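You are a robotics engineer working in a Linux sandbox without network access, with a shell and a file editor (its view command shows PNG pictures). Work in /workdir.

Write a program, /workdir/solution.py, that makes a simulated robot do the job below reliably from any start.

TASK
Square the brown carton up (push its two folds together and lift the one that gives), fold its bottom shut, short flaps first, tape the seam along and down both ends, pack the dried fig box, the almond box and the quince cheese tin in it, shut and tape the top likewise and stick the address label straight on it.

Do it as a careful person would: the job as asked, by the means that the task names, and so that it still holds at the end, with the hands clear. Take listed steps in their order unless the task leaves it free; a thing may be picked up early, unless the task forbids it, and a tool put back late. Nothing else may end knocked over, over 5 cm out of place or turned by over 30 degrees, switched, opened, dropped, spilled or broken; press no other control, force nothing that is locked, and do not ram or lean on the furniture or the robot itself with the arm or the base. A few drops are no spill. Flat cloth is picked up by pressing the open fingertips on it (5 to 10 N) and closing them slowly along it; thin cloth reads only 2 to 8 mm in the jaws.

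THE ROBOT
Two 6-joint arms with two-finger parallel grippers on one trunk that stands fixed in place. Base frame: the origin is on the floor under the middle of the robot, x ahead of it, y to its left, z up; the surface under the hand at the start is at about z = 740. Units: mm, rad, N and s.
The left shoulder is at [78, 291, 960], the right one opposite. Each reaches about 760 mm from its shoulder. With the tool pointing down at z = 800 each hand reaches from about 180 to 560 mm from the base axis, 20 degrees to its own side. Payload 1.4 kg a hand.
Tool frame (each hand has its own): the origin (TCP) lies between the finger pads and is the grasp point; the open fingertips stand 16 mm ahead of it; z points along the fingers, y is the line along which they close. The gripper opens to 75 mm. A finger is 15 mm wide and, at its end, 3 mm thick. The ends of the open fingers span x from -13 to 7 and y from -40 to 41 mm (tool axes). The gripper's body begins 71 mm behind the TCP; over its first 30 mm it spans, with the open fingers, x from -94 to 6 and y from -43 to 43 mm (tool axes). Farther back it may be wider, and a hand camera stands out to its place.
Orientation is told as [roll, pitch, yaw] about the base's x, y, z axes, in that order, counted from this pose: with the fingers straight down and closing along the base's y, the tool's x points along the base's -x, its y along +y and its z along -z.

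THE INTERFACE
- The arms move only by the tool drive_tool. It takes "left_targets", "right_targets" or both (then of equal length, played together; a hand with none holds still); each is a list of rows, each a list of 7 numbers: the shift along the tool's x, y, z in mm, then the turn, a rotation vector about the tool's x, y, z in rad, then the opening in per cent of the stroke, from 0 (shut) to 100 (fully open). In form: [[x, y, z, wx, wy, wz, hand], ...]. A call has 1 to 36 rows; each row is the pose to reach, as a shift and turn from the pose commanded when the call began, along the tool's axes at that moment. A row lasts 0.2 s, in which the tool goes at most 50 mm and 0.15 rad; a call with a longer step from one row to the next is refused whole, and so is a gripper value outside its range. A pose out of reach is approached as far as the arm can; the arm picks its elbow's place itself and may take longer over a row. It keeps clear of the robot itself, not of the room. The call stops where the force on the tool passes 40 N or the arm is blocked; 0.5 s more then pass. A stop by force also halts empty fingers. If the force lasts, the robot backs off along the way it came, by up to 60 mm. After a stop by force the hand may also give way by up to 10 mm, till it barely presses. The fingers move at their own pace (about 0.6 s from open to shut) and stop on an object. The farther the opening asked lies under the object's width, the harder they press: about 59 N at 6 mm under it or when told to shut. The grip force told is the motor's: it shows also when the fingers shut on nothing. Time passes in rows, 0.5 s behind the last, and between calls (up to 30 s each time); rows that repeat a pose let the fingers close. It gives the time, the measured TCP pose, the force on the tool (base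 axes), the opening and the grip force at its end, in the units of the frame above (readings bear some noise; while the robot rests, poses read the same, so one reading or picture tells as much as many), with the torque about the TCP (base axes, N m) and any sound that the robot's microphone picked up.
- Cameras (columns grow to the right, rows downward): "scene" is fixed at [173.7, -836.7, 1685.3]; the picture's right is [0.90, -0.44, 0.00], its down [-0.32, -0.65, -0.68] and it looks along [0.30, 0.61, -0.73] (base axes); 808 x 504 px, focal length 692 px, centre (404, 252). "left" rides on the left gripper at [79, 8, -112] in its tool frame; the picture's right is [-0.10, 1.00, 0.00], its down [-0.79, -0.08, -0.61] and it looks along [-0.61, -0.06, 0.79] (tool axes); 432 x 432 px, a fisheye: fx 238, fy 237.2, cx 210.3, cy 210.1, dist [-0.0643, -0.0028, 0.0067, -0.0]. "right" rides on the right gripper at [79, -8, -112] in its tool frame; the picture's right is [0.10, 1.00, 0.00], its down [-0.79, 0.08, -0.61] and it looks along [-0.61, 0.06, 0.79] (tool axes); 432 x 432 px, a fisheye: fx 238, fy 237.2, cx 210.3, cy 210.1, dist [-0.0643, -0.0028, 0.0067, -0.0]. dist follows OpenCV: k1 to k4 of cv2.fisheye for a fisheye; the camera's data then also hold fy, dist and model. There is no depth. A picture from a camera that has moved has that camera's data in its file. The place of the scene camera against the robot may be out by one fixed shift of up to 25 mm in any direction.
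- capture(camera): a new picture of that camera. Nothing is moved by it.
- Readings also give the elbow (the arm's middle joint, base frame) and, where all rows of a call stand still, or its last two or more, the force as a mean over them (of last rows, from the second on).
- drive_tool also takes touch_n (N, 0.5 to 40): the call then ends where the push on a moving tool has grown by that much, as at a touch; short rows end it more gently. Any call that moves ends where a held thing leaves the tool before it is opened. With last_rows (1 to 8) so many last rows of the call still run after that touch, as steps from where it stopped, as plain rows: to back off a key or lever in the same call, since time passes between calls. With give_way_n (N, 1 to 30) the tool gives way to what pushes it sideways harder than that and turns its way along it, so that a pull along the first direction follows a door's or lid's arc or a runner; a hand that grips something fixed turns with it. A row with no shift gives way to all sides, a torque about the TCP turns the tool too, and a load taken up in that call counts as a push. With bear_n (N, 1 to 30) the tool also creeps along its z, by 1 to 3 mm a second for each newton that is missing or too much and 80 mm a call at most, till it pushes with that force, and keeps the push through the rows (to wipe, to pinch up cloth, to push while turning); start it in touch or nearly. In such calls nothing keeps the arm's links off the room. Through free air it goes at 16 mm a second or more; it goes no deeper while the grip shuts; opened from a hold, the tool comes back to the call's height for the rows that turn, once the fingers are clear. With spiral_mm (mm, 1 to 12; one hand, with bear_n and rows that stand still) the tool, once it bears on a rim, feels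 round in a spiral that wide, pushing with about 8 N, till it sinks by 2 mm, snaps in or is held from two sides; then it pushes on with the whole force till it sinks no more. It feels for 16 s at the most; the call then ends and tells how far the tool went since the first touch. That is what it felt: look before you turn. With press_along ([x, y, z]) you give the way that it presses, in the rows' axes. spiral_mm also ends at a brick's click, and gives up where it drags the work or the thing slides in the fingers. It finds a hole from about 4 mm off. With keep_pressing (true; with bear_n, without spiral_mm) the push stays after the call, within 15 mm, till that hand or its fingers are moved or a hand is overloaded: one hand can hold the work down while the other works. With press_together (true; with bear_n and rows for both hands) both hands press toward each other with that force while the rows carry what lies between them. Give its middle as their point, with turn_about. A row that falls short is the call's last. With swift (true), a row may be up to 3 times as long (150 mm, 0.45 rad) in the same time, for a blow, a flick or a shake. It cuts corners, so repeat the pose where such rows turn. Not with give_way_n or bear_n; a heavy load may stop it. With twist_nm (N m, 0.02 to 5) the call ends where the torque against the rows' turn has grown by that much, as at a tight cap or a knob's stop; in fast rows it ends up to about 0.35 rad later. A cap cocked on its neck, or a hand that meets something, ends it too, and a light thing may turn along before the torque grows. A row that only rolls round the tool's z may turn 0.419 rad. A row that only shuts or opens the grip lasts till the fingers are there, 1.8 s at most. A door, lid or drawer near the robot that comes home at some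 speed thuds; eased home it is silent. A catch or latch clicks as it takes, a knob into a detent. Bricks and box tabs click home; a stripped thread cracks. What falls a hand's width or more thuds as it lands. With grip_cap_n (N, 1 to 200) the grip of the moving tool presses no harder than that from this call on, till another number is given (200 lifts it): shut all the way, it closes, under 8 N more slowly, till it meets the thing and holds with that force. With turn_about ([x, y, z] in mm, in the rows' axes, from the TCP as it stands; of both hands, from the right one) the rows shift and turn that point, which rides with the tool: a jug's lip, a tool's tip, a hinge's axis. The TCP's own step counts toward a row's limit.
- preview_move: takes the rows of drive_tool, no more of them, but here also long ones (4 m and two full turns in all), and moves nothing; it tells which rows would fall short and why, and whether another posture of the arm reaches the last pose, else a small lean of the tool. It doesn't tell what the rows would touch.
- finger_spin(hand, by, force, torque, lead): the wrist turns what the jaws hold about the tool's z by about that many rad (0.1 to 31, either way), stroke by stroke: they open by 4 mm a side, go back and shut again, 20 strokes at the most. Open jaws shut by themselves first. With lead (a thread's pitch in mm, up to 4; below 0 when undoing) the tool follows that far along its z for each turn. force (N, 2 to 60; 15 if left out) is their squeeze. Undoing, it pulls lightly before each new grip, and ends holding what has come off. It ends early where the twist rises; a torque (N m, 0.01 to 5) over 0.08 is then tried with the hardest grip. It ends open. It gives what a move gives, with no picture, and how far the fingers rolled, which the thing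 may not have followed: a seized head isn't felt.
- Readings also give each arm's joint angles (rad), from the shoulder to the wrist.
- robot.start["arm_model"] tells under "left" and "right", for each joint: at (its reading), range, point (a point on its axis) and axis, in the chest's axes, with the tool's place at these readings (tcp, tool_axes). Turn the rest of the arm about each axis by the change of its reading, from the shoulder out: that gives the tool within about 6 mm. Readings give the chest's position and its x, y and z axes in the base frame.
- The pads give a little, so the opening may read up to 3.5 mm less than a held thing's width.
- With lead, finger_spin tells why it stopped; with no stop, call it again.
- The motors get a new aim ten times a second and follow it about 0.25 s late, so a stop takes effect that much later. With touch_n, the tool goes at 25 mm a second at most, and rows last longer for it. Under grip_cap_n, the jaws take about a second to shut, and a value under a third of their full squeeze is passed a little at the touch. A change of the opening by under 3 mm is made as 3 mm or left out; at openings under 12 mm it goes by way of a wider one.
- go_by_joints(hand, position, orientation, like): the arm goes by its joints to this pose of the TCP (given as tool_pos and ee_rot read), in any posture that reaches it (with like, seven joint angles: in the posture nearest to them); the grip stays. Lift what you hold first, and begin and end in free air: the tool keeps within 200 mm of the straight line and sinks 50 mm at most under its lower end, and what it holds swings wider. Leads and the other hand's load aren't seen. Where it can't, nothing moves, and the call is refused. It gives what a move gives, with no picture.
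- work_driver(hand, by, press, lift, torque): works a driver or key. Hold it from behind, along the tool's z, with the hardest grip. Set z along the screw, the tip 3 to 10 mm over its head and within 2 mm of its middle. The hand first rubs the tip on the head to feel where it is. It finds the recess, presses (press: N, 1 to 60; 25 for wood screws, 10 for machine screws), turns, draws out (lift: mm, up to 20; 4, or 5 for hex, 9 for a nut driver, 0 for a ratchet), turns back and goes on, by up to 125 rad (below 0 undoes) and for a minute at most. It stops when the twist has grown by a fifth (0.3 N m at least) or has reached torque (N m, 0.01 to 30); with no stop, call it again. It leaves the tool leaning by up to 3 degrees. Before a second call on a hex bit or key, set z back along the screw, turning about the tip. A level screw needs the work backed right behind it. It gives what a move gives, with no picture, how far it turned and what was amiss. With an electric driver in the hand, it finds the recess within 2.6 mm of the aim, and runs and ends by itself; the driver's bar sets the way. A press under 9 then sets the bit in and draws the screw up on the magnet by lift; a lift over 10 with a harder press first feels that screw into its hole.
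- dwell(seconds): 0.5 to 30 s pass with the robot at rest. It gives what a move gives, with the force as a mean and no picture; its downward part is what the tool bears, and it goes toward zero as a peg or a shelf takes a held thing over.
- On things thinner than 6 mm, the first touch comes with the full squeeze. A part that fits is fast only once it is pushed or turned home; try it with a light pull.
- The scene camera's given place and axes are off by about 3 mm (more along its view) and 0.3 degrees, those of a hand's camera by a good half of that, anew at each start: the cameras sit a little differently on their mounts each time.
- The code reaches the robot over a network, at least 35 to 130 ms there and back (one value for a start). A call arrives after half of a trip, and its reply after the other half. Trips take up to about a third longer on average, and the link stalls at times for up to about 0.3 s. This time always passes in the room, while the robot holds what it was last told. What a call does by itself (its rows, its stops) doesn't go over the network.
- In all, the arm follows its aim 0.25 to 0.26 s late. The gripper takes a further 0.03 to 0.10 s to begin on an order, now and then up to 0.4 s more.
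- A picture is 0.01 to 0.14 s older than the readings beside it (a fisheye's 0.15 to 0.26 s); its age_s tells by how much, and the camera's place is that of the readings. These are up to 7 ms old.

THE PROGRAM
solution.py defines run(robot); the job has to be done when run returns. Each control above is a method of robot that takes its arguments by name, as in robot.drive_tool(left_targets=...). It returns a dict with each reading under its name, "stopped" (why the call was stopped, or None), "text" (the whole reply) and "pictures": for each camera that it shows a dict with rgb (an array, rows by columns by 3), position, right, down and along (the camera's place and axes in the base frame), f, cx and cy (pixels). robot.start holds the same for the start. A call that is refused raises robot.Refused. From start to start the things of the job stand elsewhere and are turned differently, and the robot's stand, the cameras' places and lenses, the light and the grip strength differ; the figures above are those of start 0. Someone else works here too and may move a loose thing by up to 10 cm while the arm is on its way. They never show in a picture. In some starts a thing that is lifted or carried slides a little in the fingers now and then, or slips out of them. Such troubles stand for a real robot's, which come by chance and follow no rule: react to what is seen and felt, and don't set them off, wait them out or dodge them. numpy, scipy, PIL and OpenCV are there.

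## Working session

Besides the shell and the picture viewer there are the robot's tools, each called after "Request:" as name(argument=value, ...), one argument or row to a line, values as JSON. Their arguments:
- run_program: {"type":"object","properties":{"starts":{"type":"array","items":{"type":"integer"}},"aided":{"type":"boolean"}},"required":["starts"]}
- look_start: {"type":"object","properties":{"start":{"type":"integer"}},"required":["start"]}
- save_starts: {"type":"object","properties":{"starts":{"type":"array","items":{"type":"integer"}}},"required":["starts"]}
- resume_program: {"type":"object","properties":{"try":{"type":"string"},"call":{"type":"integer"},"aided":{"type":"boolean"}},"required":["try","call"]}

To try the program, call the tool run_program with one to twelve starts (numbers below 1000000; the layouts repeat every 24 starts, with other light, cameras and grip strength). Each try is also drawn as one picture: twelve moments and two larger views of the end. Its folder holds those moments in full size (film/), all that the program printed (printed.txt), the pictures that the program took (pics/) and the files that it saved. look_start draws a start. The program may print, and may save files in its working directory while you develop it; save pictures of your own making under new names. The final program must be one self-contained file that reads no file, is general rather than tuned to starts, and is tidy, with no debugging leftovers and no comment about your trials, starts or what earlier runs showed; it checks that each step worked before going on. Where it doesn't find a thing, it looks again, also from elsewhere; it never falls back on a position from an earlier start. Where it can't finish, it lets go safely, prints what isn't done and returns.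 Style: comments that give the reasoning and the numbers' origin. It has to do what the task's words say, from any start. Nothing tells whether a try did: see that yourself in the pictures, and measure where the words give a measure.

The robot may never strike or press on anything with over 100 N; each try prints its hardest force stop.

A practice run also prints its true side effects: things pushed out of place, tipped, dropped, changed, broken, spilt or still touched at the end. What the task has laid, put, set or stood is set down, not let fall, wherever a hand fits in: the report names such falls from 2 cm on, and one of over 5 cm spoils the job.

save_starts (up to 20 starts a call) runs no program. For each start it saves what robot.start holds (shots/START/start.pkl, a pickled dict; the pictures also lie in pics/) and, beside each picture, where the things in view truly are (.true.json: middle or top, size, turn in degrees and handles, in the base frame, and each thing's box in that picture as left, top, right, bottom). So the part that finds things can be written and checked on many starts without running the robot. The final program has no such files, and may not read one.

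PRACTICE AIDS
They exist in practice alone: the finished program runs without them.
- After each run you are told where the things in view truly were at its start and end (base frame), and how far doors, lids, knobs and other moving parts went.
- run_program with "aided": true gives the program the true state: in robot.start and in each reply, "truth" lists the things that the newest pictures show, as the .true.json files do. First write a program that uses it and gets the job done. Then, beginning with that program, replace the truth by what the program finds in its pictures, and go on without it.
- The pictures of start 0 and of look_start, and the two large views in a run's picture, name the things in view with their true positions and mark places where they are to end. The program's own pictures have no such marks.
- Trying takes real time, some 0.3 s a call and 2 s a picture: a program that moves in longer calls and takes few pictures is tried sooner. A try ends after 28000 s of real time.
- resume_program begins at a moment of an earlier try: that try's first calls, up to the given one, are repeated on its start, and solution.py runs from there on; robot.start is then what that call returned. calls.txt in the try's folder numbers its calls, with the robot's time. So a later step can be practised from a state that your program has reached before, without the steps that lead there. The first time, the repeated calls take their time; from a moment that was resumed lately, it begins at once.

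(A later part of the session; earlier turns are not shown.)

View /workdir/v/rest.png

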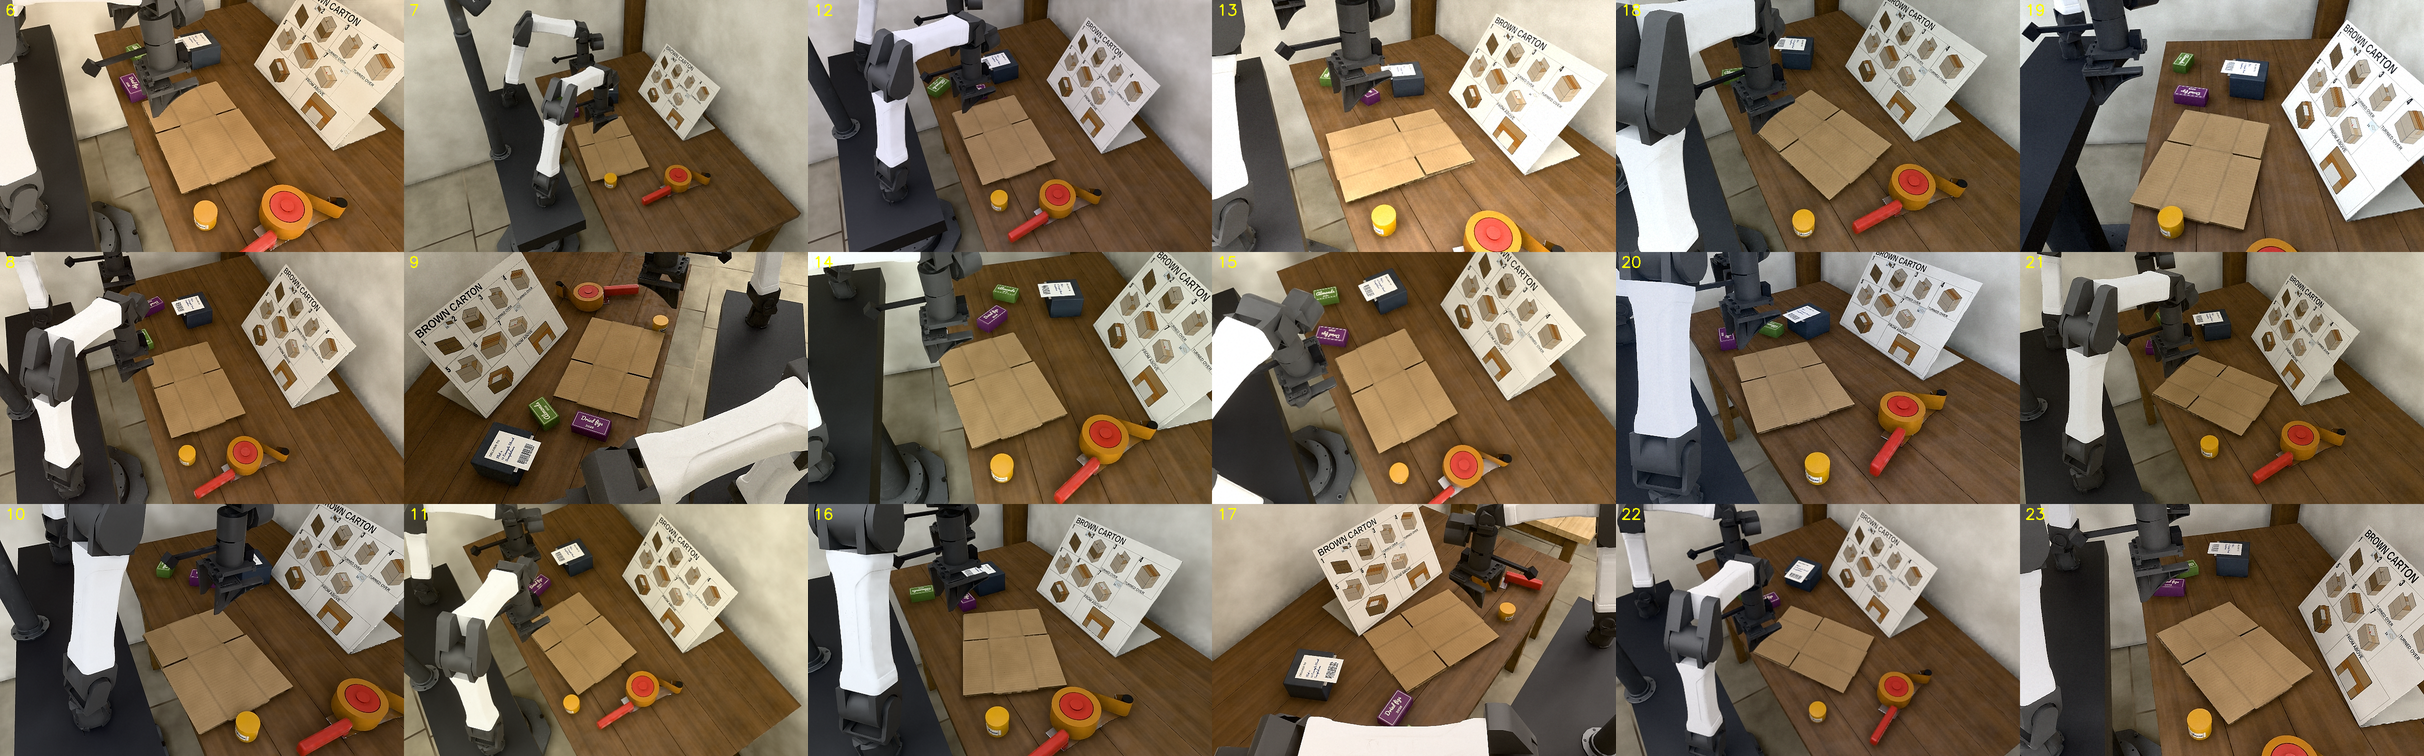

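```bash
cd /workdir; cat > /tmp/m.py <<'E'
import pickle,numpy as np,cv2,json
names=set()
for s in range(24):
    T={}
    for c in ('scene','left','right'):
        for t in json.load(open(f'shots/{s}/pics/000_{c}.true.json'))['things']: T[t['name']]=t
    names|=set(T)
    def f(n):
        t=T.get(n)
        return '--' if t is None else f"{t['centre'][0]:.0f},{t['centre'][1]:.0f}/{t['yaw']:.0f}"
    bw=T['brown carton back wall'];lw=T['brown carton left wall']
    ax=np.array(bw['axis'])
    u=np.array(lw['pivot'])-bw['pivot']; L=np.linalg.norm(u); u/=L
    W=2*np.linalg.norm(np.array(lw['centre'])-lw['pivot'])
    c=np.array(bw['pivot'])+u*(L+W)/2
    print(s,'c',np.round(c),'ax %.0f'%np.degrees(np.arctan2(-ax[1],-ax[0])),'u %.0f'%np.degrees(np.arctan2(u[1],u[0])),'L %.0f W %.0f'%(L,W),bw['now'],'| fig',f('dried fig box'),'alm',f('almond box'),'tin',f('quince cheese tin'),'lab',f('address label'), {tuple(T[n]['size']) for n in ('dried fig box','almond box','quince cheese tin','address label') if n in T}-{(100,52,36),(85,50,34),(52,52,44),(76,114,0)} or '')
print(names)
E
python3 /tmp/m.py; python3 -c "import scipy,cv2,numpy,PIL;print(scipy.__version__,cv2.__version__,numpy.__version__)"; python3 -c "import matplotlib"; python3 -c "import mujoco"; which gcc g++
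```

```text
0 c [490. -80. 749.] ax -0 u 90 L 210 W 150 178.0 | fig 366,179/-112 alm 435,340/-50 tin 385,-335/-90 lab 595,250/-90 
1 c [403. -80. 749.] ax 10 u 100 L 210 W 150 178.0 | fig 284,257/46 alm 436,194/87 tin 252,-309/-74 lab 530,266/-76 
2 c [475. -73. 749.] ax 61 u 151 L 209 W 150 178.0 | fig 366,202/-120 alm 463,255/82 tin 413,-243/-103 lab 550,263/-94 
3 c [ 459. -153.  749.] ax -18 u 72 L 210 W 149 178.0 | fig 381,88/-175 alm 359,218/131 tin 338,-350/-105 lab 486,229/-59 
4 c [374. -79. 749.] ax -14 u 75 L 211 W 149 178.0 | fig 434,231/115 alm 365,349/23 tin 297,-309/-113 lab 572,267/-70 
5 c [ 533. -124.  749.] ax 31 u 121 L 210 W 150 178.0 | fig 426,212/-62 alm 483,339/179 tin 409,-233/-91 lab 651,280/-85 
6 c [ 490. -130.  749.] ax -0 u 90 L 210 W 150 178.0 | fig 353,113/-84 alm 417,288/-80 tin 385,-385/-90 lab 595,200/-90 
7 c [418. -51. 749.] ax -6 u 84 L 210 W 149 178.0 | fig 354,251/-103 alm 325,392/-41 tin 341,-250/-82 lab 542,301/-115 
8 c [490. -30. 749.] ax -0 u 90 L 210 W 150 178.0 | fig 466,405/-166 alm 386,232/-84 tin 385,-285/-90 lab 595,300/-90 
9 c [ 459. -101.  749.] ax -1 u 89 L 210 W 150 178.0 | fig 446,145/178 alm 586,146/-34 tin 350,-302/-99 lab 593,296/-90 
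10 c [ 362. -174.  749.] ax 6 u 96 L 210 W 151 178.0 | fig 484,162/-32 alm 384,282/-125 tin 351,-393/-100 lab 611,134/-95 
11 c [457. -70. 749.] ax 7 u 97 L 210 W 149 178.0 | fig 432,224/21 alm 370,332/104 tin 313,-281/-98 lab 599,269/-92 
12 c [ 440. -130.  749.] ax -0 u 90 L 210 W 150 178.0 | fig 420,107/-9 alm 300,199/-146 tin 335,-385/-90 lab 545,200/-90 
13 c [447. -97. 749.] ax -94 u -4 L 209 W 150 178.0 | fig 456,193/-76 alm 374,364/57 tin 321,-308/-108 lab 583,195/-107 
14 c [464. -74. 749.] ax 9 u 100 L 211 W 148 178.0 | fig 506,194/38 alm 583,325/-32 tin 422,-341/-66 lab 737,228/-98 
15 c [490. -80. 749.] ax -0 u 90 L 210 W 150 178.0 | fig 384,175/143 alm 428,347/-14 tin 385,-335/-90 lab 595,250/-90 
16 c [433. -53. 749.] ax -21 u 69 L 210 W 150 178.0 | fig 405,229/-87 alm 285,340/170 tin 285,-285/-90 lab 495,300/-90 
17 c [ 490. -107.  749.] ax -19 u 71 L 210 W 150 178.0 | fig 412,169/-85 alm 330,226/-88 tin 336,-329/-78 lab 638,216/-61 
18 c [472. -17. 749.] ax 16 u 105 L 211 W 149 178.0 | fig 408,274/-37 alm 328,376/-17 tin 307,-251/-59 lab 565,391/-124 
19 c [470. -49. 749.] ax -18 u 73 L 210 W 151 178.0 | fig 418,212/166 alm 384,415/-108 tin 392,-241/-82 lab 575,279/-104 
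20 c [414.   8. 749.] ax -12 u 79 L 210 W 149 178.0 | fig 347,316/-105 alm 505,294/116 tin 311,-310/-93 lab 603,231/-83 
21 c [506. -55. 749.] ax 31 u 122 L 210 W 150 178.0 | fig 406,255/-26 alm 493,441/90 tin 381,-275/-89 lab 631,281/-104 
22 c [512. -53. 749.] ax 30 u 120 L 210 W 151 178.0 | fig 455,219/-1 alm 401,341/92 tin 378,-290/-80 lab 631,255/-59 
23 c [461. -62. 749.] ax 20 u 110 L 210 W 150 178.0 | fig 345,255/-17 alm 412,348/-170 tin 339,-264/-63 lab 559,354/-110 
{'brown carton right top flap', 'brown carton left top flap', 'brown carton inside', 'label feeder', 'brown carton', 'brown carton left wall', 'dried fig box', 'brown carton front bottom flap', 'almond box', 'leaflet', 'brown carton back top flap', 'address label', 'brown carton right bottom flap', 'brown carton back wall', 'brown carton back bottom flap', 'quince cheese tin', 'brown carton right wall', 'red tape gun', 'brown carton front top flap', 'brown carton left bottom flap'}
1.16.1 4.12.0 2.3.5Traceback (most recent call last):
  File "<string>", line 1, in <module>
    import matplotlib
ModuleNotFoundError: No module named 'matplotlib'
which: no gcc in (/usr/local/sbin:/usr/local/bin:/usr/sbin:/usr/bin:/sbin:/bin)
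which: no g++ in (/usr/local/sbin:/usr/local/bin:/usr/sbin:/usr/bin:/sbin:/bin)
```

```bash
cd /workdir; cat > /tmp/m.py <<'E'
import pickle,numpy as np,cv2,json
for s in range(24):
    T={}
    for c in ('scene','left','right'):
        for t in json.load(open(f'shots/{s}/pics/000_{c}.true.json'))['things']: T[t['name']]=t
    for n in ('red tape gun','label feeder','leaflet','brown carton'):
        if n in T: print(s,T[n])
E
python3 /tmp/m.py; python3 -c "import mujoco; print(mujoco.__version__)"; python3 -c "
import pkgutil
print([m.name for m in pkgutil.iter_modules() if 'site-packages' in str(m.module_finder)])"
```

```text
1 {'name': 'red tape gun', 'centre': [449.0, -354.0, 769.0], 'size': [307.0, 125.0, 58.0], 'yaw': 25.0, 'tilt': 0, 'foot_top_z': [740.0, 798.0], 'handles': [[371.0, -409.0, 769.0]], 'box': [22, 104, 130, 241]}
1 {'name': 'label feeder', 'centre': [555.0, 273.0, 777.0], 'size': [120.0, 118.0, 75.0], 'yaw': -76.0, 'tilt': 0, 'foot_top_z': [740.0, 815.0], 'box': [340, 236, 404, 300]}
1 {'name': 'brown carton', 'centre': [390.0, -7.0, 742.0], 'size': [210.0, 111.0, 4.0], 'yaw': -80.0, 'tilt': 0, 'foot_top_z': [740.0, 743.0]}
2 {'name': 'label feeder', 'centre': [576.0, 262.0, 777.0], 'size': [120.0, 118.0, 75.0], 'yaw': -94.0, 'tilt': 0, 'foot_top_z': [740.0, 815.0], 'box': [310, 223, 357, 268]}
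2 {'name': 'brown carton', 'centre': [409.0, -38.0, 742.0], 'size': [210.0, 111.0, 4.0], 'yaw': -28.0, 'tilt': 0, 'foot_top_z': [740.0, 743.0]}
3 {'name': 'red tape gun', 'centre': [514.0, -507.0, 769.0], 'size': [307.0, 125.0, 58.0], 'yaw': 25.0, 'tilt': 0, 'foot_top_z': [740.0, 798.0], 'handles': [[437.0, -562.0, 769.0]], 'box': [-11, 107, 90, 250]}
3 {'name': 'label feeder', 'centre': [508.0, 243.0, 777.0], 'size': [120.0, 118.0, 75.0], 'yaw': -59.0, 'tilt': 0, 'foot_top_z': [740.0, 815.0], 'box': [362, 178, 417, 249]}
3 {'name': 'leaflet', 'centre': [767.0, -110.0, 873.0], 'size': [420.0, 193.0, 265.0], 'yaw': -108.0, 'tilt': 0, 'foot_top_z': [740.0, 1005.0], 'box': [138, 220, 303, 366]}
5 {'name': 'brown carton', 'centre': [493.0, -60.0, 742.0], 'size': [210.0, 111.0, 4.0], 'yaw': -59.0, 'tilt': 0, 'foot_top_z': [740.0, 743.0]}
6 {'name': 'label feeder', 'centre': [621.0, 200.0, 777.0], 'size': [120.0, 118.0, 75.0], 'yaw': -90.0, 'tilt': 0, 'foot_top_z': [740.0, 815.0], 'box': [329, 226, 391, 285]}
7 {'name': 'label feeder', 'centre': [566.0, 291.0, 777.0], 'size': [120.0, 118.0, 75.0], 'yaw': -115.0, 'tilt': 0, 'foot_top_z': [740.0, 815.0], 'box': [326, 224, 393, 296]}
7 {'name': 'brown carton', 'centre': [426.0, 23.0, 742.0], 'size': [210.0, 111.0, 4.0], 'yaw': -96.0, 'tilt': 0, 'foot_top_z': [740.0, 743.0]}
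9 {'name': 'brown carton', 'centre': [460.0, -26.0, 742.0], 'size': [210.0, 111.0, 4.0], 'yaw': -91.0, 'tilt': 0, 'foot_top_z': [740.0, 743.0]}
10 {'name': 'brown carton', 'centre': [355.0, -99.0, 742.0], 'size': [210.0, 111.0, 4.0], 'yaw': -84.0, 'tilt': 0, 'foot_top_z': [740.0, 743.0]}
11 {'name': 'label feeder', 'centre': [625.0, 268.0, 777.0], 'size': [120.0, 118.0, 75.0], 'yaw': -92.0, 'tilt': 0, 'foot_top_z': [740.0, 815.0], 'box': [325, 259, 354, 306]}
11 {'name': 'brown carton', 'centre': [448.0, 5.0, 742.0], 'size': [210.0, 111.0, 4.0], 'yaw': -83.0, 'tilt': 0, 'foot_top_z': [740.0, 743.0]}
12 {'name': 'label feeder', 'centre': [571.0, 200.0, 777.0], 'size': [120.0, 118.0, 75.0], 'yaw': -90.0, 'tilt': 0, 'foot_top_z': [740.0, 815.0], 'box': [317, 237, 374, 299]}
12 {'name': 'brown carton', 'centre': [440.0, -55.0, 742.0], 'size': [210.0, 111.0, 4.0], 'yaw': -90.0, 'tilt': 0, 'foot_top_z': [740.0, 743.0]}
14 {'name': 'brown carton', 'centre': [452.0, 1.0, 742.0], 'size': [210.0, 111.0, 4.0], 'yaw': -81.0, 'tilt': 0, 'foot_top_z': [740.0, 743.0]}
15 {'name': 'brown carton', 'centre': [490.0, -5.0, 742.0], 'size': [210.0, 111.0, 4.0], 'yaw': -90.0, 'tilt': 0, 'foot_top_z': [740.0, 743.0]}
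16 {'name': 'label feeder', 'centre': [521.0, 300.0, 777.0], 'size': [120.0, 118.0, 75.0], 'yaw': -90.0, 'tilt': 0, 'foot_top_z': [740.0, 815.0], 'box': [314, 232, 373, 294]}
17 {'name': 'red tape gun', 'centre': [439.0, -463.0, 769.0], 'size': [307.0, 125.0, 58.0], 'yaw': 12.0, 'tilt': 0, 'foot_top_z': [740.0, 798.0], 'handles': [[351.0, -499.0, 769.0]], 'box': [-10, 61, 103, 244]}
17 {'name': 'brown carton', 'centre': [514.0, -36.0, 742.0], 'size': [210.0, 111.0, 4.0], 'yaw': -109.0, 'tilt': 0, 'foot_top_z': [740.0, 743.0]}
18 {'name': 'brown carton', 'centre': [452.0, 55.0, 742.0], 'size': [210.0, 111.0, 4.0], 'yaw': -74.0, 'tilt': 0, 'foot_top_z': [740.0, 743.0]}
20 {'name': 'label feeder', 'centre': [628.0, 234.0, 777.0], 'size': [120.0, 118.0, 75.0], 'yaw': -83.0, 'tilt': 0, 'foot_top_z': [740.0, 815.0], 'box': [316, 284, 342, 314]}
21 {'name': 'label feeder', 'centre': [657.0, 275.0, 777.0], 'size': [120.0, 118.0, 75.0], 'yaw': -104.0, 'tilt': 0, 'foot_top_z': [740.0, 815.0], 'box': [329, 248, 377, 306]}
21 {'name': 'brown carton', 'centre': [466.0, 9.0, 742.0], 'size': [210.0, 111.0, 4.0], 'yaw': -58.0, 'tilt': 0, 'foot_top_z': [740.0, 743.0]}
22 {'name': 'label feeder', 'centre': [654.0, 268.0, 777.0], 'size': [120.0, 118.0, 75.0], 'yaw': -59.0, 'tilt': 0, 'foot_top_z': [740.0, 815.0], 'box': [308, 286, 350, 326]}
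22 {'name': 'brown carton', 'centre': [474.0, 12.0, 742.0], 'size': [210.0, 111.0, 4.0], 'yaw': -60.0, 'tilt': 0, 'foot_top_z': [740.0, 743.0]}
23 {'name': 'label feeder', 'centre': [583.0, 345.0, 777.0], 'size': [120.0, 118.0, 75.0], 'yaw': -110.0, 'tilt': 0, 'foot_top_z': [740.0, 815.0], 'box': [323, 234, 375, 292]}
23 {'name': 'brown carton', 'centre': [435.0, 8.0, 742.0], 'size': [210.0, 111.0, 4.0], 'yaw': -69.0, 'tilt': 0, 'foot_top_z': [740.0, 743.0]}
3.10.0
['OpenGL', 'PIL', 'absl', 'etils', 'fsspec', 'glfw', 'importlib_resources', 'mujoco', 'numpy', 'scipy', 'typing_extensions', 'zipp']
```

```bash
cd /workdir; cat > solution.py <<'E'
import numpy as np, time, os
def run(robot):
    t=time.time()
    r=robot.drive_tool(right_targets=[[0,-20*i,0,0,0,0,100] for i in range(1,16)])
    print(r['text']); print(list(r.keys()), list(r['pictures'].keys()), time.time()-t)
    t=time.time()
    r=robot.preview_move(right_targets=[[0,0,-200,0,0,0,100]])
    print(r['text']); print(list(r.keys()), time.time()-t)
    t=time.time()
    r=robot.drive_tool(right_targets=[[-100/8*i,0,50/8*i,0,0,0,100] for i in range(1,9)])
    print(r['text']); print(list(r.keys()), time.time()-t)
    t=time.time()
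    r=robot.capture(camera='right')
    print(r['text']); print(list(r.keys()), time.time()-t)
    t=time.time()
    r=robot.dwell(seconds=5)
    print(r['text']); print(list(r.keys()), time.time()-t)
    t=time.time()
    r=robot.go_by_joints(hand='left',position=[480,250,900],orientation=[0,0,0])
    print(r['text']); print(list(r.keys()), time.time()-t)
    r=robot.capture(camera='left')
    r=robot.capture(camera='scene')
    print(r.get('truth'))
E
```

```text
(no output)
```

Request:
run_program(
  starts=[0],
)

```text
start 0: the program ran to its end; ended at 13 s after 8 calls; force stops 0; side effects: none; picture: runs/003_start0/film.png
truly, at the start (base frame, mm): dried fig box middle [366.0, 179.0, 758.0], turned -112.0 degrees; brown carton inside top [440.0, -5.0, 818.0], turned -90.0 degrees; almond box middle [435.0, 340.0, 757.0], turned -50.0 degrees; quince cheese tin middle [385.0, -335.0, 762.0], turned -90.0 degrees; address label middle [595.0, 250.0, 815.0], turned -90.0 degrees; brown carton back bottom flap middle [396.0, -155.0, 751.0], turned to 0.0 degrees (shut 90.0, open 0.0); brown carton right bottom flap middle [400.0, -185.0, 744.0], turned to -0.0 degrees (shut 90.0, open 0.0); brown carton front bottom flap middle [396.0, -5.0, 742.0], turned to 0.0 degrees (shut 90.0, open 0.0); brown carton left bottom flap middle [400.0, 25.0, 748.0], turned to 0.0 degrees (shut 90.0, open 0.0); brown carton back wall middle [490.0, -155.0, 751.0], turned to 178.0 degrees (shut 90.0, open 0.0); brown carton right wall middle [490.0, -185.0, 744.0], turned to 2.0 degrees (shut 90.0, open 0.0); brown carton left wall middle [490.0, 25.0, 748.0], turned to 2.0 degrees (shut 90.0, open 0.0); brown carton back top flap middle [584.0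, -155.0, 751.0], turned to 0.0 degrees (shut 90.0, open 0.0); brown carton right top flap middle [580.0, -185.0, 744.0], turned to -0.0 degrees (shut 90.0, open 0.0); brown carton front top flap middle [584.0, -5.0, 742.0], turned to 0.0 degrees (shut 90.0, open 0.0); brown carton left top flap middle [580.0, 25.0, 748.0], turned to 0.0 degrees (shut 90.0, open 0.0)
truly, at the end (base frame, mm): brown carton middle [490.0, -5.0, 742.0], turned -90.0 degrees; dried fig box middle [366.0, 179.0, 758.0], turned -112.0 degrees; brown carton inside top [440.0, -5.0, 818.0], turned -90.0 degrees; almond box middle [435.0, 340.0, 757.0], turned -50.0 degrees; quince cheese tin middle [385.0, -335.0, 762.0], turned -90.0 degrees; address label middle [595.0, 250.0, 815.0], turned -90.0 degrees; red tape gun middle [514.0, -416.0, 769.0], turned 10.0 degrees; label feeder middle [621.0, 250.0, 777.0], turned -90.0 degrees; brown carton right bottom flap middle [400.0, -185.0, 744.0], turned to -0.0 degrees (shut 90.0, open 0.0); brown carton left wall middle [490.0, 25.0, 748.0], turned to 2.0 degrees (shut 90.0, open 0.0); brown carton right wall middle [490.0, -185.0, 744.0], turned to 2.0 degrees (shut 90.0, open 0.0); brown carton left bottom flap middle [400.0, 25.0, 748.0], turned to 0.0 degrees (shut 90.0, open 0.0); brown carton back bottom flap middle [396.0, -155.0, 751.0], turned to 0.0 degrees (shut 90.0, open 0.0); brown carton left top flap middle [580.0, 25.0, 748.0], turned to 0.0 degrees (shut 90.0, open 0.0); brown carton back wall middle [490.0, -155.0, 751.0], turned to 178.0 degrees (shut 90.0, open 0.0); brown carton front bottom flap middle [396.0, -5.0, 742.0], turned to 0.0 degrees (shut 90.0, open 0.0)
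truly, parts that move: brown carton back bottom flap turns from 90 (shut) to 0 (open) degrees: 0 at the start, 0 to 0 on the way, 0 at the end; brown carton right bottom flap turns from 90 (shut) to 0 (open) degrees: -0 at the start, -0 to -0 on the way, -0 at the end; brown carton front bottom flap turns from 90 (shut) to 0 (open) degrees: 0 at the start, 0 to 0 on the way, 0 at the end; brown carton left bottom flap turns from 90 (shut) to 0 (open) degrees: 0 at the start, 0 to 0 on the way, 0 at the end; brown carton back wall turns from 90 (shut) to 0 (open) degrees: 178 at the start, 178 to 178 on the way, 178 at the end; brown carton right wall turns from 90 (shut) to 0 (open) degrees: 2 at the start, 2 to 2 on the way, 2 at the end; brown carton left wall turns from 90 (shut) to 0 (open) degrees: 2 at the start, 2 to 2 on the way, 2 at the end; brown carton back top flap turns from 90 (shut) to 0 (open) degrees: 0 at the start, 0 to 0 on the way, 0 at the end
t_grasp_force', 'right_joint angles', 'right_elbow', "right joints allow a turn about the tool's z of", 'chest position', 'chest axes', 'pictures'] 1.0717191696166992
taken
['stopped', 'text', 'taken', 'pictures'] 1.2215332984924316
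time: 11.4
left_tool_pos: [288.7, 166.9, 991.0]
left_ee_rot: [-0.005, 0.004, -0.002]
left_wrist_force: [-0.7, 0.0, -0.2]
left_mean force: [0.01, 0.1, 0.05]
left_moment: [0.01, -0.02, 0.0]
left_grip_width: 74.9
left_grasp_force: 0.1
left_joint angles: [0.45, 0.12, 0.0, 1.656, 1.367, 1.564, 0.449]
left_elbow: [106.1, 278.1, 1222.2]
right_tool_pos: [418.2, -395.4, 904.8]
right_ee_rot: [0.0, -0.001, 0.005]
right_wrist_force: [-5.3, 0.3, -0.8]
right_mean force: [-4.95, 0.65, -0.86]
right_moment: [-0.09, 0.03, 0.09]
right_grip_width: 74.9
right_grasp_force: 0.1
right_joint angles: [-0.232, 0.572, 0.0, 1.384, 1.183, 1.571, -0.237]
right_elbow: [218.9, -338.2, 1181.8]
chest position: [-0.0, -0.2, 960.1]
chest axes: [[1.0, 0.0, 0.0], [0.0, 1.0, 0.0], [0.0, 0.0, 1.0]]
['stopped', 'text', 'time', 'left_tool_pos', 'left_ee_rot', 'left_wrist_force', 'left_mean force', 'left_moment', 'left_grip_width', 'left_grasp_force', 'left_joint angles', 'left_elbow', 'right_tool_pos', 'right_ee_rot', 'right_wrist_force', 'right_mean force', 'right_moment', 'right_grip_width', 'right_grasp_force', 'right_joint angles', 'right_elbow', 'chest position', 'chest axes', 'pictures'] 3.2220664024353027
time: 12.6
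left_tool_pos: [476.5, 250.0, 900.9]
left_ee_rot: [0.0, 0.009, 0.005]
left_wrist_force: [-8.2, 1.1, -2.1]
left_moment: [0.02, -0.02, 0.04]
left_grip_width: 74.9
left_grasp_force: 0.1
left_joint angles: [0.108, 0.819, 0.0, 0.99, 1.34, 1.571, 0.113]
left_elbow: [272.0, 277.1, 1140.0]
right_tool_pos: [418.3, -395.3, 904.8]
right_ee_rot: [0.0, -0.001, 0.005]
right_wrist_force: [-5.1, 0.3, -0.1]
right_moment: [-0.04, 0.04, 0.05]
right_grip_width: 74.9
right_grasp_force: 0.1
right_joint angles: [-0.232, 0.572, 0.0, 1.382, 1.183, 1.571, -0.237]
right_elbow: [218.9, -338.2, 1181.8]
chest position: [-0.0, -0.2, 960.1]
chest axes: [[1.0, 0.0, 0.0], [0.0, 1.0, 0.0], [0.0, 0.0, 1.0]]
['stopped', 'text', 'time', 'left_tool_pos', 'left_ee_rot', 'left_wrist_force', 'left_moment', 'left_grip_width', 'left_grasp_force', 'left_joint angles', 'left_elbow', 'right_tool_pos', 'right_ee_rot', 'right_wrist_force', 'right_moment', 'right_grip_width', 'right_grasp_force', 'right_joint angles', 'right_elbow', 'chest position', 'chest axes', 'pictures'] 1.0050737857818604
None
```

```bash
cd /workdir; ls -R runs/003_start0 | head -40; cat runs/003_start0/calls.txt | cut -c1-200; head -75 runs/003_start0/printed.txt | cut -c1-700; cat runs/003_start0/pics/*right*.json
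```

```text
runs/003_start0:
calls.txt
film
film.png
pics
printed.txt
solution.py

runs/003_start0/film:
00_0s.png
01_0s.png
02_6s.png
03_6s.png
04_6s.png
05_11s.png
06_11s.png
07_13s.png
08_13s.png
09_13s.png
10_13s.png
11_13s.png

runs/003_start0/pics:
000_left.json
000_left.png
000_right.json
000_right.png
000_scene.json
000_scene.png
005_right.json
005_right.png
009_left.json
009_left.png
010_scene.json
010_scene.png
1 3.6 s drive_tool
2 3.6 s preview_move
3 5.8 s drive_tool
4 5.8 s capture
5 11.4 s dwell
6 12.6 s go_by_joints
7 12.7 s capture
8 12.7 s capture
time: 3.6
left_tool_pos: [288.7, 166.9, 991.0]
left_ee_rot: [-0.005, 0.004, -0.002]
left_wrist_force: [-0.6, 0.0, 0.2]
left_moment: [0.0, 0.01, -0.02]
left_grip_width: 74.9
left_grasp_force: 0.1
left_joint angles: [0.45, 0.12, 0.0, 1.656, 1.367, 1.564, 0.449]
left_elbow: [106.1, 278.1, 1222.2]
right_tool_pos: [316.9, -393.3, 952.6]
right_ee_rot: [0.0, 0.005, 0.002]
right_wrist_force: [-3.6, 1.7, -1.3]
right_moment: [-0.08, 0.02, -0.04]
right_grip_width: 74.9
right_grasp_force: 0.1
right_joint angles: [-0.298, 0.173, 0.0, 1.747, 1.227, 1.573, -0.3]
right_elbow: [123.0, -319.1, 1220.1]
right joints allow a turn about the tool's z of: [2.443, -1.745]
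chest position: [-0.0, -0.2, 960.1]
chest axes: [[1.0, 0.0, 0.0], [0.0, 1.0, 0.0], [0.0, 0.0, 1.0]]
['stopped', 'text', 'time', 'left_tool_pos', 'left_ee_rot', 'left_wrist_force', 'left_moment', 'left_grip_width', 'left_grasp_force', 'left_joint angles', 'left_elbow', 'right_tool_pos', 'right_ee_rot', 'right_wrist_force', 'right_moment', 'right_grip_width', 'right_grasp_force', 'right_joint angles', 'right_elbow', "right joints allow a turn about the tool's z of", 'chest position', 'chest axes', 'pictures'] [] 2.1611602306365967
right hand would fall short: row 1 (row 1: joint 4 at its end (1 is at the shoulder); short by 125.0 mm and 0.0 rad; no clear posture reaches the last pose from here; it does with the tool turned by [0.0, -0.524, 0.0] rad about the base axes)
['stopped', 'text', 'right hand would fall short', 'pictures'] 0.1516408920288086
time: 5.8
left_tool_pos: [288.7, 166.9, 991.0]
left_ee_rot: [-0.005, 0.004, -0.002]
left_wrist_force: [0.0, 0.6, 0.3]
left_moment: [-0.01, -0.03, -0.02]
left_grip_width: 74.9
left_grasp_force: 0.1
left_joint angles: [0.45, 0.12, 0.0, 1.656, 1.367, 1.564, 0.449]
left_elbow: [106.1, 278.1, 1222.2]
right_tool_pos: [417.6, -395.5, 905.2]
right_ee_rot: [0.0, 0.0, 0.003]
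right_wrist_force: [-7.1, 1.4, -1.0]
right_moment: [-0.08, -0.02, 0.04]
right_grip_width: 74.9
right_grasp_force: 0.0
right_joint angles: [-0.234, 0.572, 0.0, 1.384, 1.183, 1.571, -0.237]
right_elbow: [218.9, -338.2, 1181.8]
right joints allow a turn about the tool's z of: [2.269, -1.745]
chest position: [-0.0, -0.2, 960.1]
chest axes: [[1.0, 0.0, 0.0], [0.0, 1.0, 0.0], [0.0, 0.0, 1.0]]
['stopped', 'text', 'time', 'left_tool_pos', 'left_ee_rot', 'left_wrist_force', 'left_moment', 'left_grip_width', 'left_grasp_force', 'left_joint angles', 'left_elbow', 'right_tool_pos', 'right_ee_rot', 'right_wrist_force', 'right_moment', 'right_grip_width', 'right_grasp_force', 'right_joint angles', 'right_elbow', "right joints allow a turn about the tool's z of", 'chest position', 'chest axes', 'pictures'] 1.0717191696166992
taken
['stopped', 'text', 'taken', 'pictures'] 1.2215332984924316
time: 11.4
left_tool_pos: [288.7, 166.9, 991.0]
left_ee_rot: [-0.005, 0.004, -0.002]
left_wrist_force: [-0.7, 0.0, -0.2]
left_mean force: [0.01, 0.1, 0.05]
left_moment: [0.01, -0.02, 0.0]
left_grip_width: 74.9
left_grasp_force: 0.1
left_joint angles: [0.45, 0.12, 0.0, 1.656, 1.367, 1.564, 0.449]
left_elbow: [106.1, 278.1, 1222.2]
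right_tool_pos: [418.2, -395.4, 904.8]
right_ee_rot: [0.0, -0.001, 0.005]
right_wrist_force: [-5.3, 0.3, -0.8]
right_mean force: [-4.95, 0.65, -0.86]
right_moment: [-0.09, 0.03, 0.09]
right_grip_width: 74.9
right_grasp_force: 0.1
right_joint angles: [-0.232, 0.572, 0.0, 1.384, 1.183, 1.571, -0.237]
right_elbow: [218.9, -338.2, 1181.8]
chest position: [-0.0, -0.2, 960.1]
chest axes: [[1.0, 0.0, 0.0], [0.0, 1.0, 0.0], [0.0, 0.0, 1.0]]
['stopped', 'text', 'time', 'left_tool_pos', 'left_ee_rot', 'left_wrist_force', 'left_mean force', 'left_moment', 'left_grip_width', 'left_grasp_force', 'left_joint angles', 'left_elbow', 'right_tool_pos', 'right_ee_rot', 'right_wrist_force', 'right_mean force', 'right_moment', 'right_grip_width', 'right_grasp_force', 'right_joint angles', 'right_elbow', 'chest position', 'chest axes', 'pictures'] 3.2220664024353027
time: 12.6
left_tool_pos: [476.5, 250.0, 900.9]
left_ee_rot: [0.0, 0.009, 0.005]
left_wrist_force: [-8.2, 1.1, -2.1]
left_moment: [0.02, -0.02, 0.04]
left_grip_width: 74.9
left_grasp_force: 0.1
{"position": [241.9, -101.9, 1068.1], "right": [-0.0992, 0.995, 0.0104], "down": [0.7867, 0.072, 0.6132], "along": [0.6094, 0.0689, -0.7898], "f": 238.0, "cx": 210.3, "cy": 210.1, "fy": 237.2, "dist": [-0.0643, -0.0028, 0.0067, -0.0], "model": "fisheye", "age_s": 0.203}{"position": [339.2, -403.7, 1017.3], "right": [-0.1009, 0.9949, 0.0007], "down": [0.7857, 0.0792, 0.6135], "along": [0.6103, 0.0625, -0.7897], "f": 238.0, "cx": 210.3, "cy": 210.1, "fy": 237.2, "dist": [-0.0643, -0.0028, 0.0067, -0.0], "model": "fisheye", "age_s": 0.181}
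```

View /workdir/runs/003_start0/film.png

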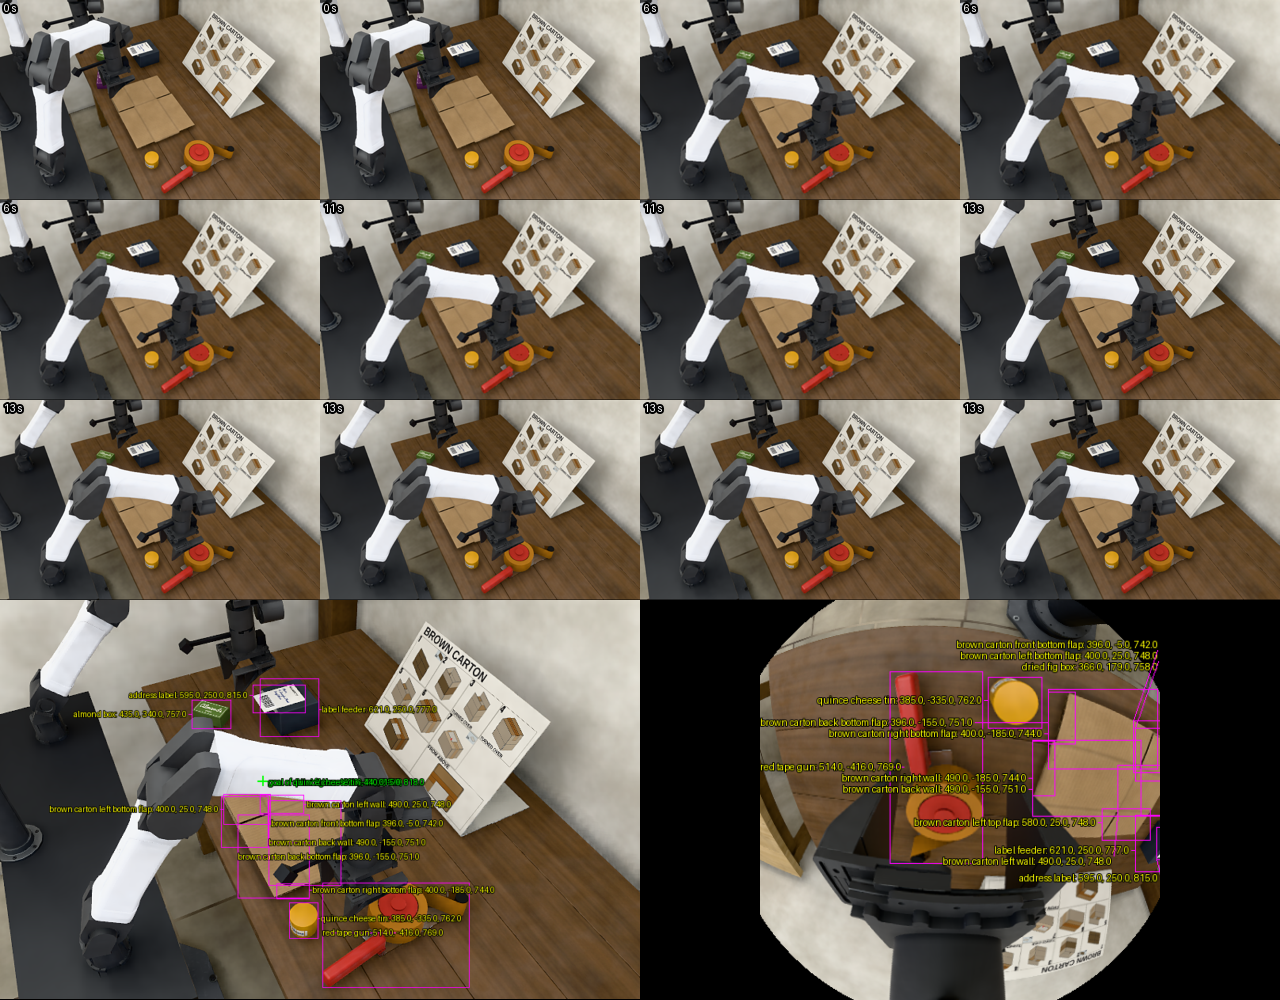

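```bash
mkdir -p /workdir/dev && cd /workdir && cat > dev/base.py <<'E'
import numpy as np, cv2, pickle, time
from scipy.spatial.transform import Rotation
X,Y,Z=np.eye(3)
R0=np.diag([-1.,1,-1])
def vec(*a): return np.array(a,float)
def unit(v): return np.asarray(v,float)/np.linalg.norm(v)
def rot(v): return cv2.Rodrigues(np.asarray(v,float).reshape(3))[0]
def rotvec(R): return Rotation.from_matrix(R).as_rotvec()
def Rx(a): return rot(X*a)
def Ry(a): return rot(Y*a)
def Rz(a): return rot(Z*a)
def from_rpy(e): return Rz(e[2])@Ry(e[1])@Rx(e[0])@R0
def to_rpy(R): return Rotation.from_matrix(R@R0).as_euler('xyz')
def axes(z,x=None,y=None):
    z=unit(z)
    if x is None: x=np.cross(y,z)
    x=unit(x-z*np.dot(x,z))
    return np.column_stack([x,np.cross(z,x),z])
D=np.pi/180
SIDE={'left':1,'right':-1}
LIM=np.array([[-2.58309,3.01942],[-1.53589,2.05949],[0.03491,3.05433],[-1.53589,1.53589],[0.03491,3.10669],[-2.05949,2.05949]])
UP,FORE,FOFF,W1,W2,TOFF=264.,252.25,0.24,74.,166.,44.4
def fk(h,q,full=False):
    s=SIDE[h]
    A=Rz(-s*q[0]); b=vec(60,300*s,960)
    p1=b+A@vec(20,0,0)
    p2=p1+A@Ry(q[1])@vec(0,0,UP)
    p3=p2+A@Ry(q[1]+q[2]-FOFF)@vec(0,0,FORE)
    B=A@Ry(q[1]+q[2]+q[3])
    p4=p3+B@vec(0,0,W1)
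    C=B@Rx(-s*(q[4]-np.pi/2))
    R=C@Rz(-s*q[5])
    p=p4+R@vec(TOFF,0,W2)
    if full: return p,R,[b,p1,p2,p3,p4,p4],[-s*Z,A@Y,A@Y,A@Y,-s*B@X,-s*C@Z]
    return p,R
def ik(h,p,R):
    s=SIDE[h]
    w=p-R@vec(TOFF,0,W2)-vec(60,300*s,960)
    az=np.arctan2(w[1],w[0]); A=Rz(az)
    z=A.T@R[:,2]
    t=np.arcsin(np.clip(-z[1],-1,1)); phi=np.arctan2(z[0],z[2])
    if phi<-np.pi/2+0.0: phi+=2*np.pi
    r=np.hypot(w[0],w[1])-20-W1*np.sin(phi); hh=w[2]-W1*np.cos(phi)
    d=np.hypot(r,hh)
    c=(d*d-UP*UP-FORE*FORE)/(2*UP*FORE)
    over=max(0,d-UP-FORE)
    e=np.arccos(np.clip(c,-1,1))
    q2=np.arctan2(r,hh)-np.arctan2(FORE*np.sin(e),UP+FORE*np.cos(e))
    q3=e+FOFF
    M=(A@Ry(phi)@Rx(t)).T@R
    q=vec(-s*az,q2,q3,phi-q2-q3,np.pi/2-s*t,-s*np.arctan2(M[1,0],M[0,0]))
    m=min((q-LIM[:,0]).min(),(LIM[:,1]-q).min(),e-0.25-over/100)
    return q,m
def jac(h,q):
    p,R,P,A=fk(h,q,True)
    return np.array([np.r_[np.cross(a,p-o)/1000,a] for o,a in zip(P,A)]).T
def joints(r,h): return np.delete(np.array(r[h+'_joint angles']),2)
class Rig:
    def __init__(s,robot):
        s.robot=robot; s.r=robot.start; s.log=[]; s.pics=[]
        s.cmd={h:s.pose(h) for h in SIDE}
        s.grip={h:100. if s.r[h+'_grip_width']>72 else (0. if s.r[h+'_grasp_force']>5 else s.r[h+'_grip_width']/.75) for h in SIDE}
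    def pose(s,h): return vec(*s.r[h+'_tool_pos']),from_rpy(s.r[h+'_ee_rot'])
    def force(s,h): return vec(*s.r.get(h+'_mean force',s.r[h+'_wrist_force']))
    def note(s,r,what):
        s.r=r
        s.log.append(dict(what=what,cmd={h:s.cmd[h] for h in SIDE},r={k:v for k,v in r.items() if k!='pictures'}))
    def rows(s,tracks,**kw):
        n=max(len(t) for t in tracks.values())
        tracks={h:list(t)+[t[-1]]*(n-len(t)) for h,t in tracks.items()}
        for a in range(0,n,36):
            args={}
            for h,t in tracks.items():
                p0,Q=s.cmd[h]
                args[h+'_targets']=[[*map(float,Q.T@(p-p0)),*map(float,rotvec(Q.T@R)),float(g)] for p,R,g in t[a:a+36]]
            r=s.robot.drive_tool(**args,**kw)
            for h,t in tracks.items():
                p,R,g=t[a:a+36][-1]; s.cmd[h]=(p,R); s.grip[h]=g
            s.note(r,'drive')
            extra=[k for k in r if k not in KNOWN and not k.startswith(('left','right'))]+[k for k in r if 'short' in k]
            for k in extra: print('   >>',k,':',r[k])
            if r['stopped']:
                print('   STOP',r['stopped'])
                for h in tracks: s.cmd[h]=s.pose(h)
                return False
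        return True
    def track(s,ways,v=40,w=0.12,hold=0):
        """ways: hand -> list of (p,R[,g]); equal length"""
        out={h:[] for h in ways}
        cur={h:(*s.cmd[h],s.grip[h]) for h in ways}
        for i in range(max(len(x) for x in ways.values())):
            nxt={}
            for h,x in ways.items():
                t=x[min(i,len(x)-1)]
                nxt[h]=(cur[h][0] if t[0] is None else np.array(t[0],float),cur[h][1] if t[1] is None else t[1],t[2] if len(t)>2 else cur[h][2])
            n=1
            for h in ways:
                n=max(n,int(np.ceil(np.linalg.norm(nxt[h][0]-cur[h][0])/v)),int(np.ceil(np.linalg.norm(rotvec(cur[h][1].T@nxt[h][1]))/w)))
            for h in ways:
                a,b=cur[h],nxt[h]; rv=rotvec(a[1].T@b[1])
                out[h]+=[(a[0]+(b[0]-a[0])*k/n,a[1]@rot(rv*k/n),b[2]) for k in range(1,n+1)]
            cur=nxt
        for h in ways: out[h]+=[out[h][-1]]*hold
        return out
    def go(s,left=None,right=None,v=40,w=0.12,hold=0,**kw):
        ways={h:(x if isinstance(x,list) else [x]) for h,x in (('left',left),('right',right)) if x is not None}
        t=s.track(ways,v,w,hold)
        for h in t:
            m=min(ik(h,p,R)[1] for p,R,g in t[h])
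            if m<0: print('   IK margin',h,round(m,3),np.round(ik(h,*min(t[h],key=lambda a:ik(h,a[0],a[1])[1])[:2])[0],2))
        return s.rows(t,**kw)
    def hand(s,h,*ways,**kw): return s.go(**{h:list(ways)},**kw)
    def setgrip(s,h,g,**kw): return s.rows({h:[(*s.cmd[h],g)]},**kw)
    def joint(s,h,p,R):
        q=ik(h,p,R)[0]
        r=s.robot.go_by_joints(hand=h,position=list(map(float,p)),orientation=list(map(float,to_rpy(R))),like=list(map(float,np.insert(q,2,0))))
        s.cmd[h]=(np.array(p,float),R); s.note(r,'joint')
        if r['stopped']: print('   STOP',r['stopped'])
    def wait(s,t): s.note(s.robot.dwell(seconds=t),'dwell')
    def snap(s,cam,tag=''):
        r=s.robot.capture(camera=cam); p=r['pictures'][cam]
        p=dict(p,cam=cam,tag=tag,truth=r.get('truth'),r={k:v for k,v in s.r.items() if k not in('pictures','text')},cmd=dict(s.cmd))
        s.pics.append(p); return p
    def show(s,h,tag=''):
        p,R=s.pose(h); c,Q=s.cmd[h]
        print(f"{tag:10s} t={s.r['time']:.1f} {h[0]} at {np.round(p,1)} err {np.round(p-c,1)} {np.round(rotvec(R@Q.T)/D,1)} F {np.round(s.force(h),1)} M {s.r[h+'_moment']} w {s.r[h+'_grip_width']} gf {s.r[h+'_grasp_force']}")
    def save(s): pickle.dump(dict(log=s.log,pics=s.pics),open('log.pkl','wb'))
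KNOWN={'stopped','text','time','chest position','chest axes','pictures','truth'}
def things(p): 
    t=p['truth']
    if isinstance(t,dict): t=t.get('things',t)
    return {x['name']:x for x in t}
def project(c,P):
    M=np.array([c['right'],c['down'],c['along']]); v=(np.atleast_2d(P)-c['position'])@M.T
    if 'dist' not in c: return v[:,:2]/v[:,2:]*c['f']+[c['cx'],c['cy']]
    r=np.hypot(v[:,0],v[:,1]); t=np.arctan2(r,v[:,2]); k=c['dist']; t2=t*t
    td=t*(1+t2*(k[0]+t2*(k[1]+t2*(k[2]+t2*k[3]))))
    return v[:,:2]*(td/np.maximum(r,1e-9))[:,None]*[c['f'],c['fy']]+[c['cx'],c['cy']]
def rays(c,uv):
    M=np.array([c['right'],c['down'],c['along']]); a=(np.atleast_2d(uv)-vec(c['cx'],c['cy']))/[c['f'],c.get('fy',c['f'])]
    if 'dist' not in c: v=np.c_[a,np.ones(len(a))]
    else:
        td=np.hypot(*a.T); t=td.copy(); k=c['dist']
        for _ in range(12):
            t2=t*t; t=td/(1+t2*(k[0]+t2*(k[1]+t2*(k[2]+t2*k[3]))))
        v=np.c_[a*(np.sin(t)/np.maximum(td,1e-9))[:,None],np.cos(t)]
    v=v@M
    return v/np.linalg.norm(v,axis=1)[:,None]
def onplane(c,uv,z):
    d=rays(c,uv); return c['position']+d*((z-c['position'][2])/d[:,2])[:,None]
def ortho(c,x0,x1,y0,y1,z,res=1.):
    """view from above: up = +x, left = +y"""
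    xs=np.arange(x1,x0,-res); ys=np.arange(y1,y0,-res)
    P=np.stack([*np.meshgrid(xs,ys,indexing='ij'),np.full((len(xs),len(ys)),z)],-1)
    uv=project(c,P.reshape(-1,3)).reshape(len(xs),len(ys),2).astype(np.float32)
    return cv2.remap(c['rgb'],uv[...,0],uv[...,1],cv2.INTER_CUBIC)
E
cat > /tmp/t.py <<'E'
import sys; sys.path.insert(0,'/workdir/dev')
from base import *
np.set_printoptions(suppress=True,precision=3)
for s in (0,1,2,3):
    d=pickle.load(open(f'/workdir/shots/{s}/start.pkl','rb'))
    for h in SIDE:
        q=np.delete(d['arm_model'][h]['at'],2); p,R=fk(h,q)
        print(p-d[h+'_tool_pos'],rotvec(R@np.array(d['arm_model'][h]['tool_axes']))/D, ik(h,p,R)[0]-q)
E
python3 /tmp/t.py
```

```text
[-0.254 -0.019  0.267] [-0.004 -0.004  0.005] [-0.  0.  0. -0.  0. -0.]
[-0.395 -0.028  0.438] [ 0.005 -0.006 -0.002] [ 0.  0. -0.  0.  0.  0.]
[-0.283 -0.095  0.248] [0.001 0.005 0.003] [ 0.  0. -0.  0.  0.  0.]
[-0.454 -0.045  0.25 ] [-0.002 -0.002 -0.002] [-0.  0.  0. -0.  0. -0.]
[-0.442 -0.156  0.169] [-0.006  0.005 -0.002] [ 0. -0.  0.  0.  0.  0.]
[-0.608 -0.018  0.476] [ 0.003  0.004 -0.01 ] [ 0.  0. -0.  0.  0.  0.]
[-0.461  0.023  0.238] [ 0.003  0.008 -0.002] [ 0. -0. -0.  0.  0.  0.]
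[-0.438 -0.193  0.259] [ 0.003 -0.002  0.006] [ 0. -0.  0. -0.  0.  0.]
```

```bash
cd /workdir; sed -i 's/UP,FORE,FOFF,W1,W2,TOFF=.*/UP,FORE,FOFF,W1,W2,TOFF=264.,252.4,0.2395,74.,166.,44.2/' dev/base.py; cat > /tmp/t.py <<'E'
import sys; sys.path.insert(0,'/workdir/dev')
from base import *
from PIL import Image
ims=[]
for s in range(24):
    d=pickle.load(open(f'/workdir/shots/{s}/start.pkl','rb'))
    im=ortho(d['pictures']['scene'],200,900,-650,500,740,3.5)
    for x in range(300,900,100): cv2.line(im,(0,int((900-x)/3.5)),(400,int((900-x)/3.5)),(0,255,255) if x==300 else (90,120,120),1)
    cv2.line(im,(143,0),(143,200),(90,120,120),1)
    cv2.putText(im,str(s),(5,20),0,.7,(255,255,0),2); ims.append(im)
Image.fromarray(np.vstack([np.hstack(ims[i:i+4]) for i in range(0,24,4)])).save('/workdir/v/o.png')
E
python3 /tmp/t.py
```

```text
(no output)
```

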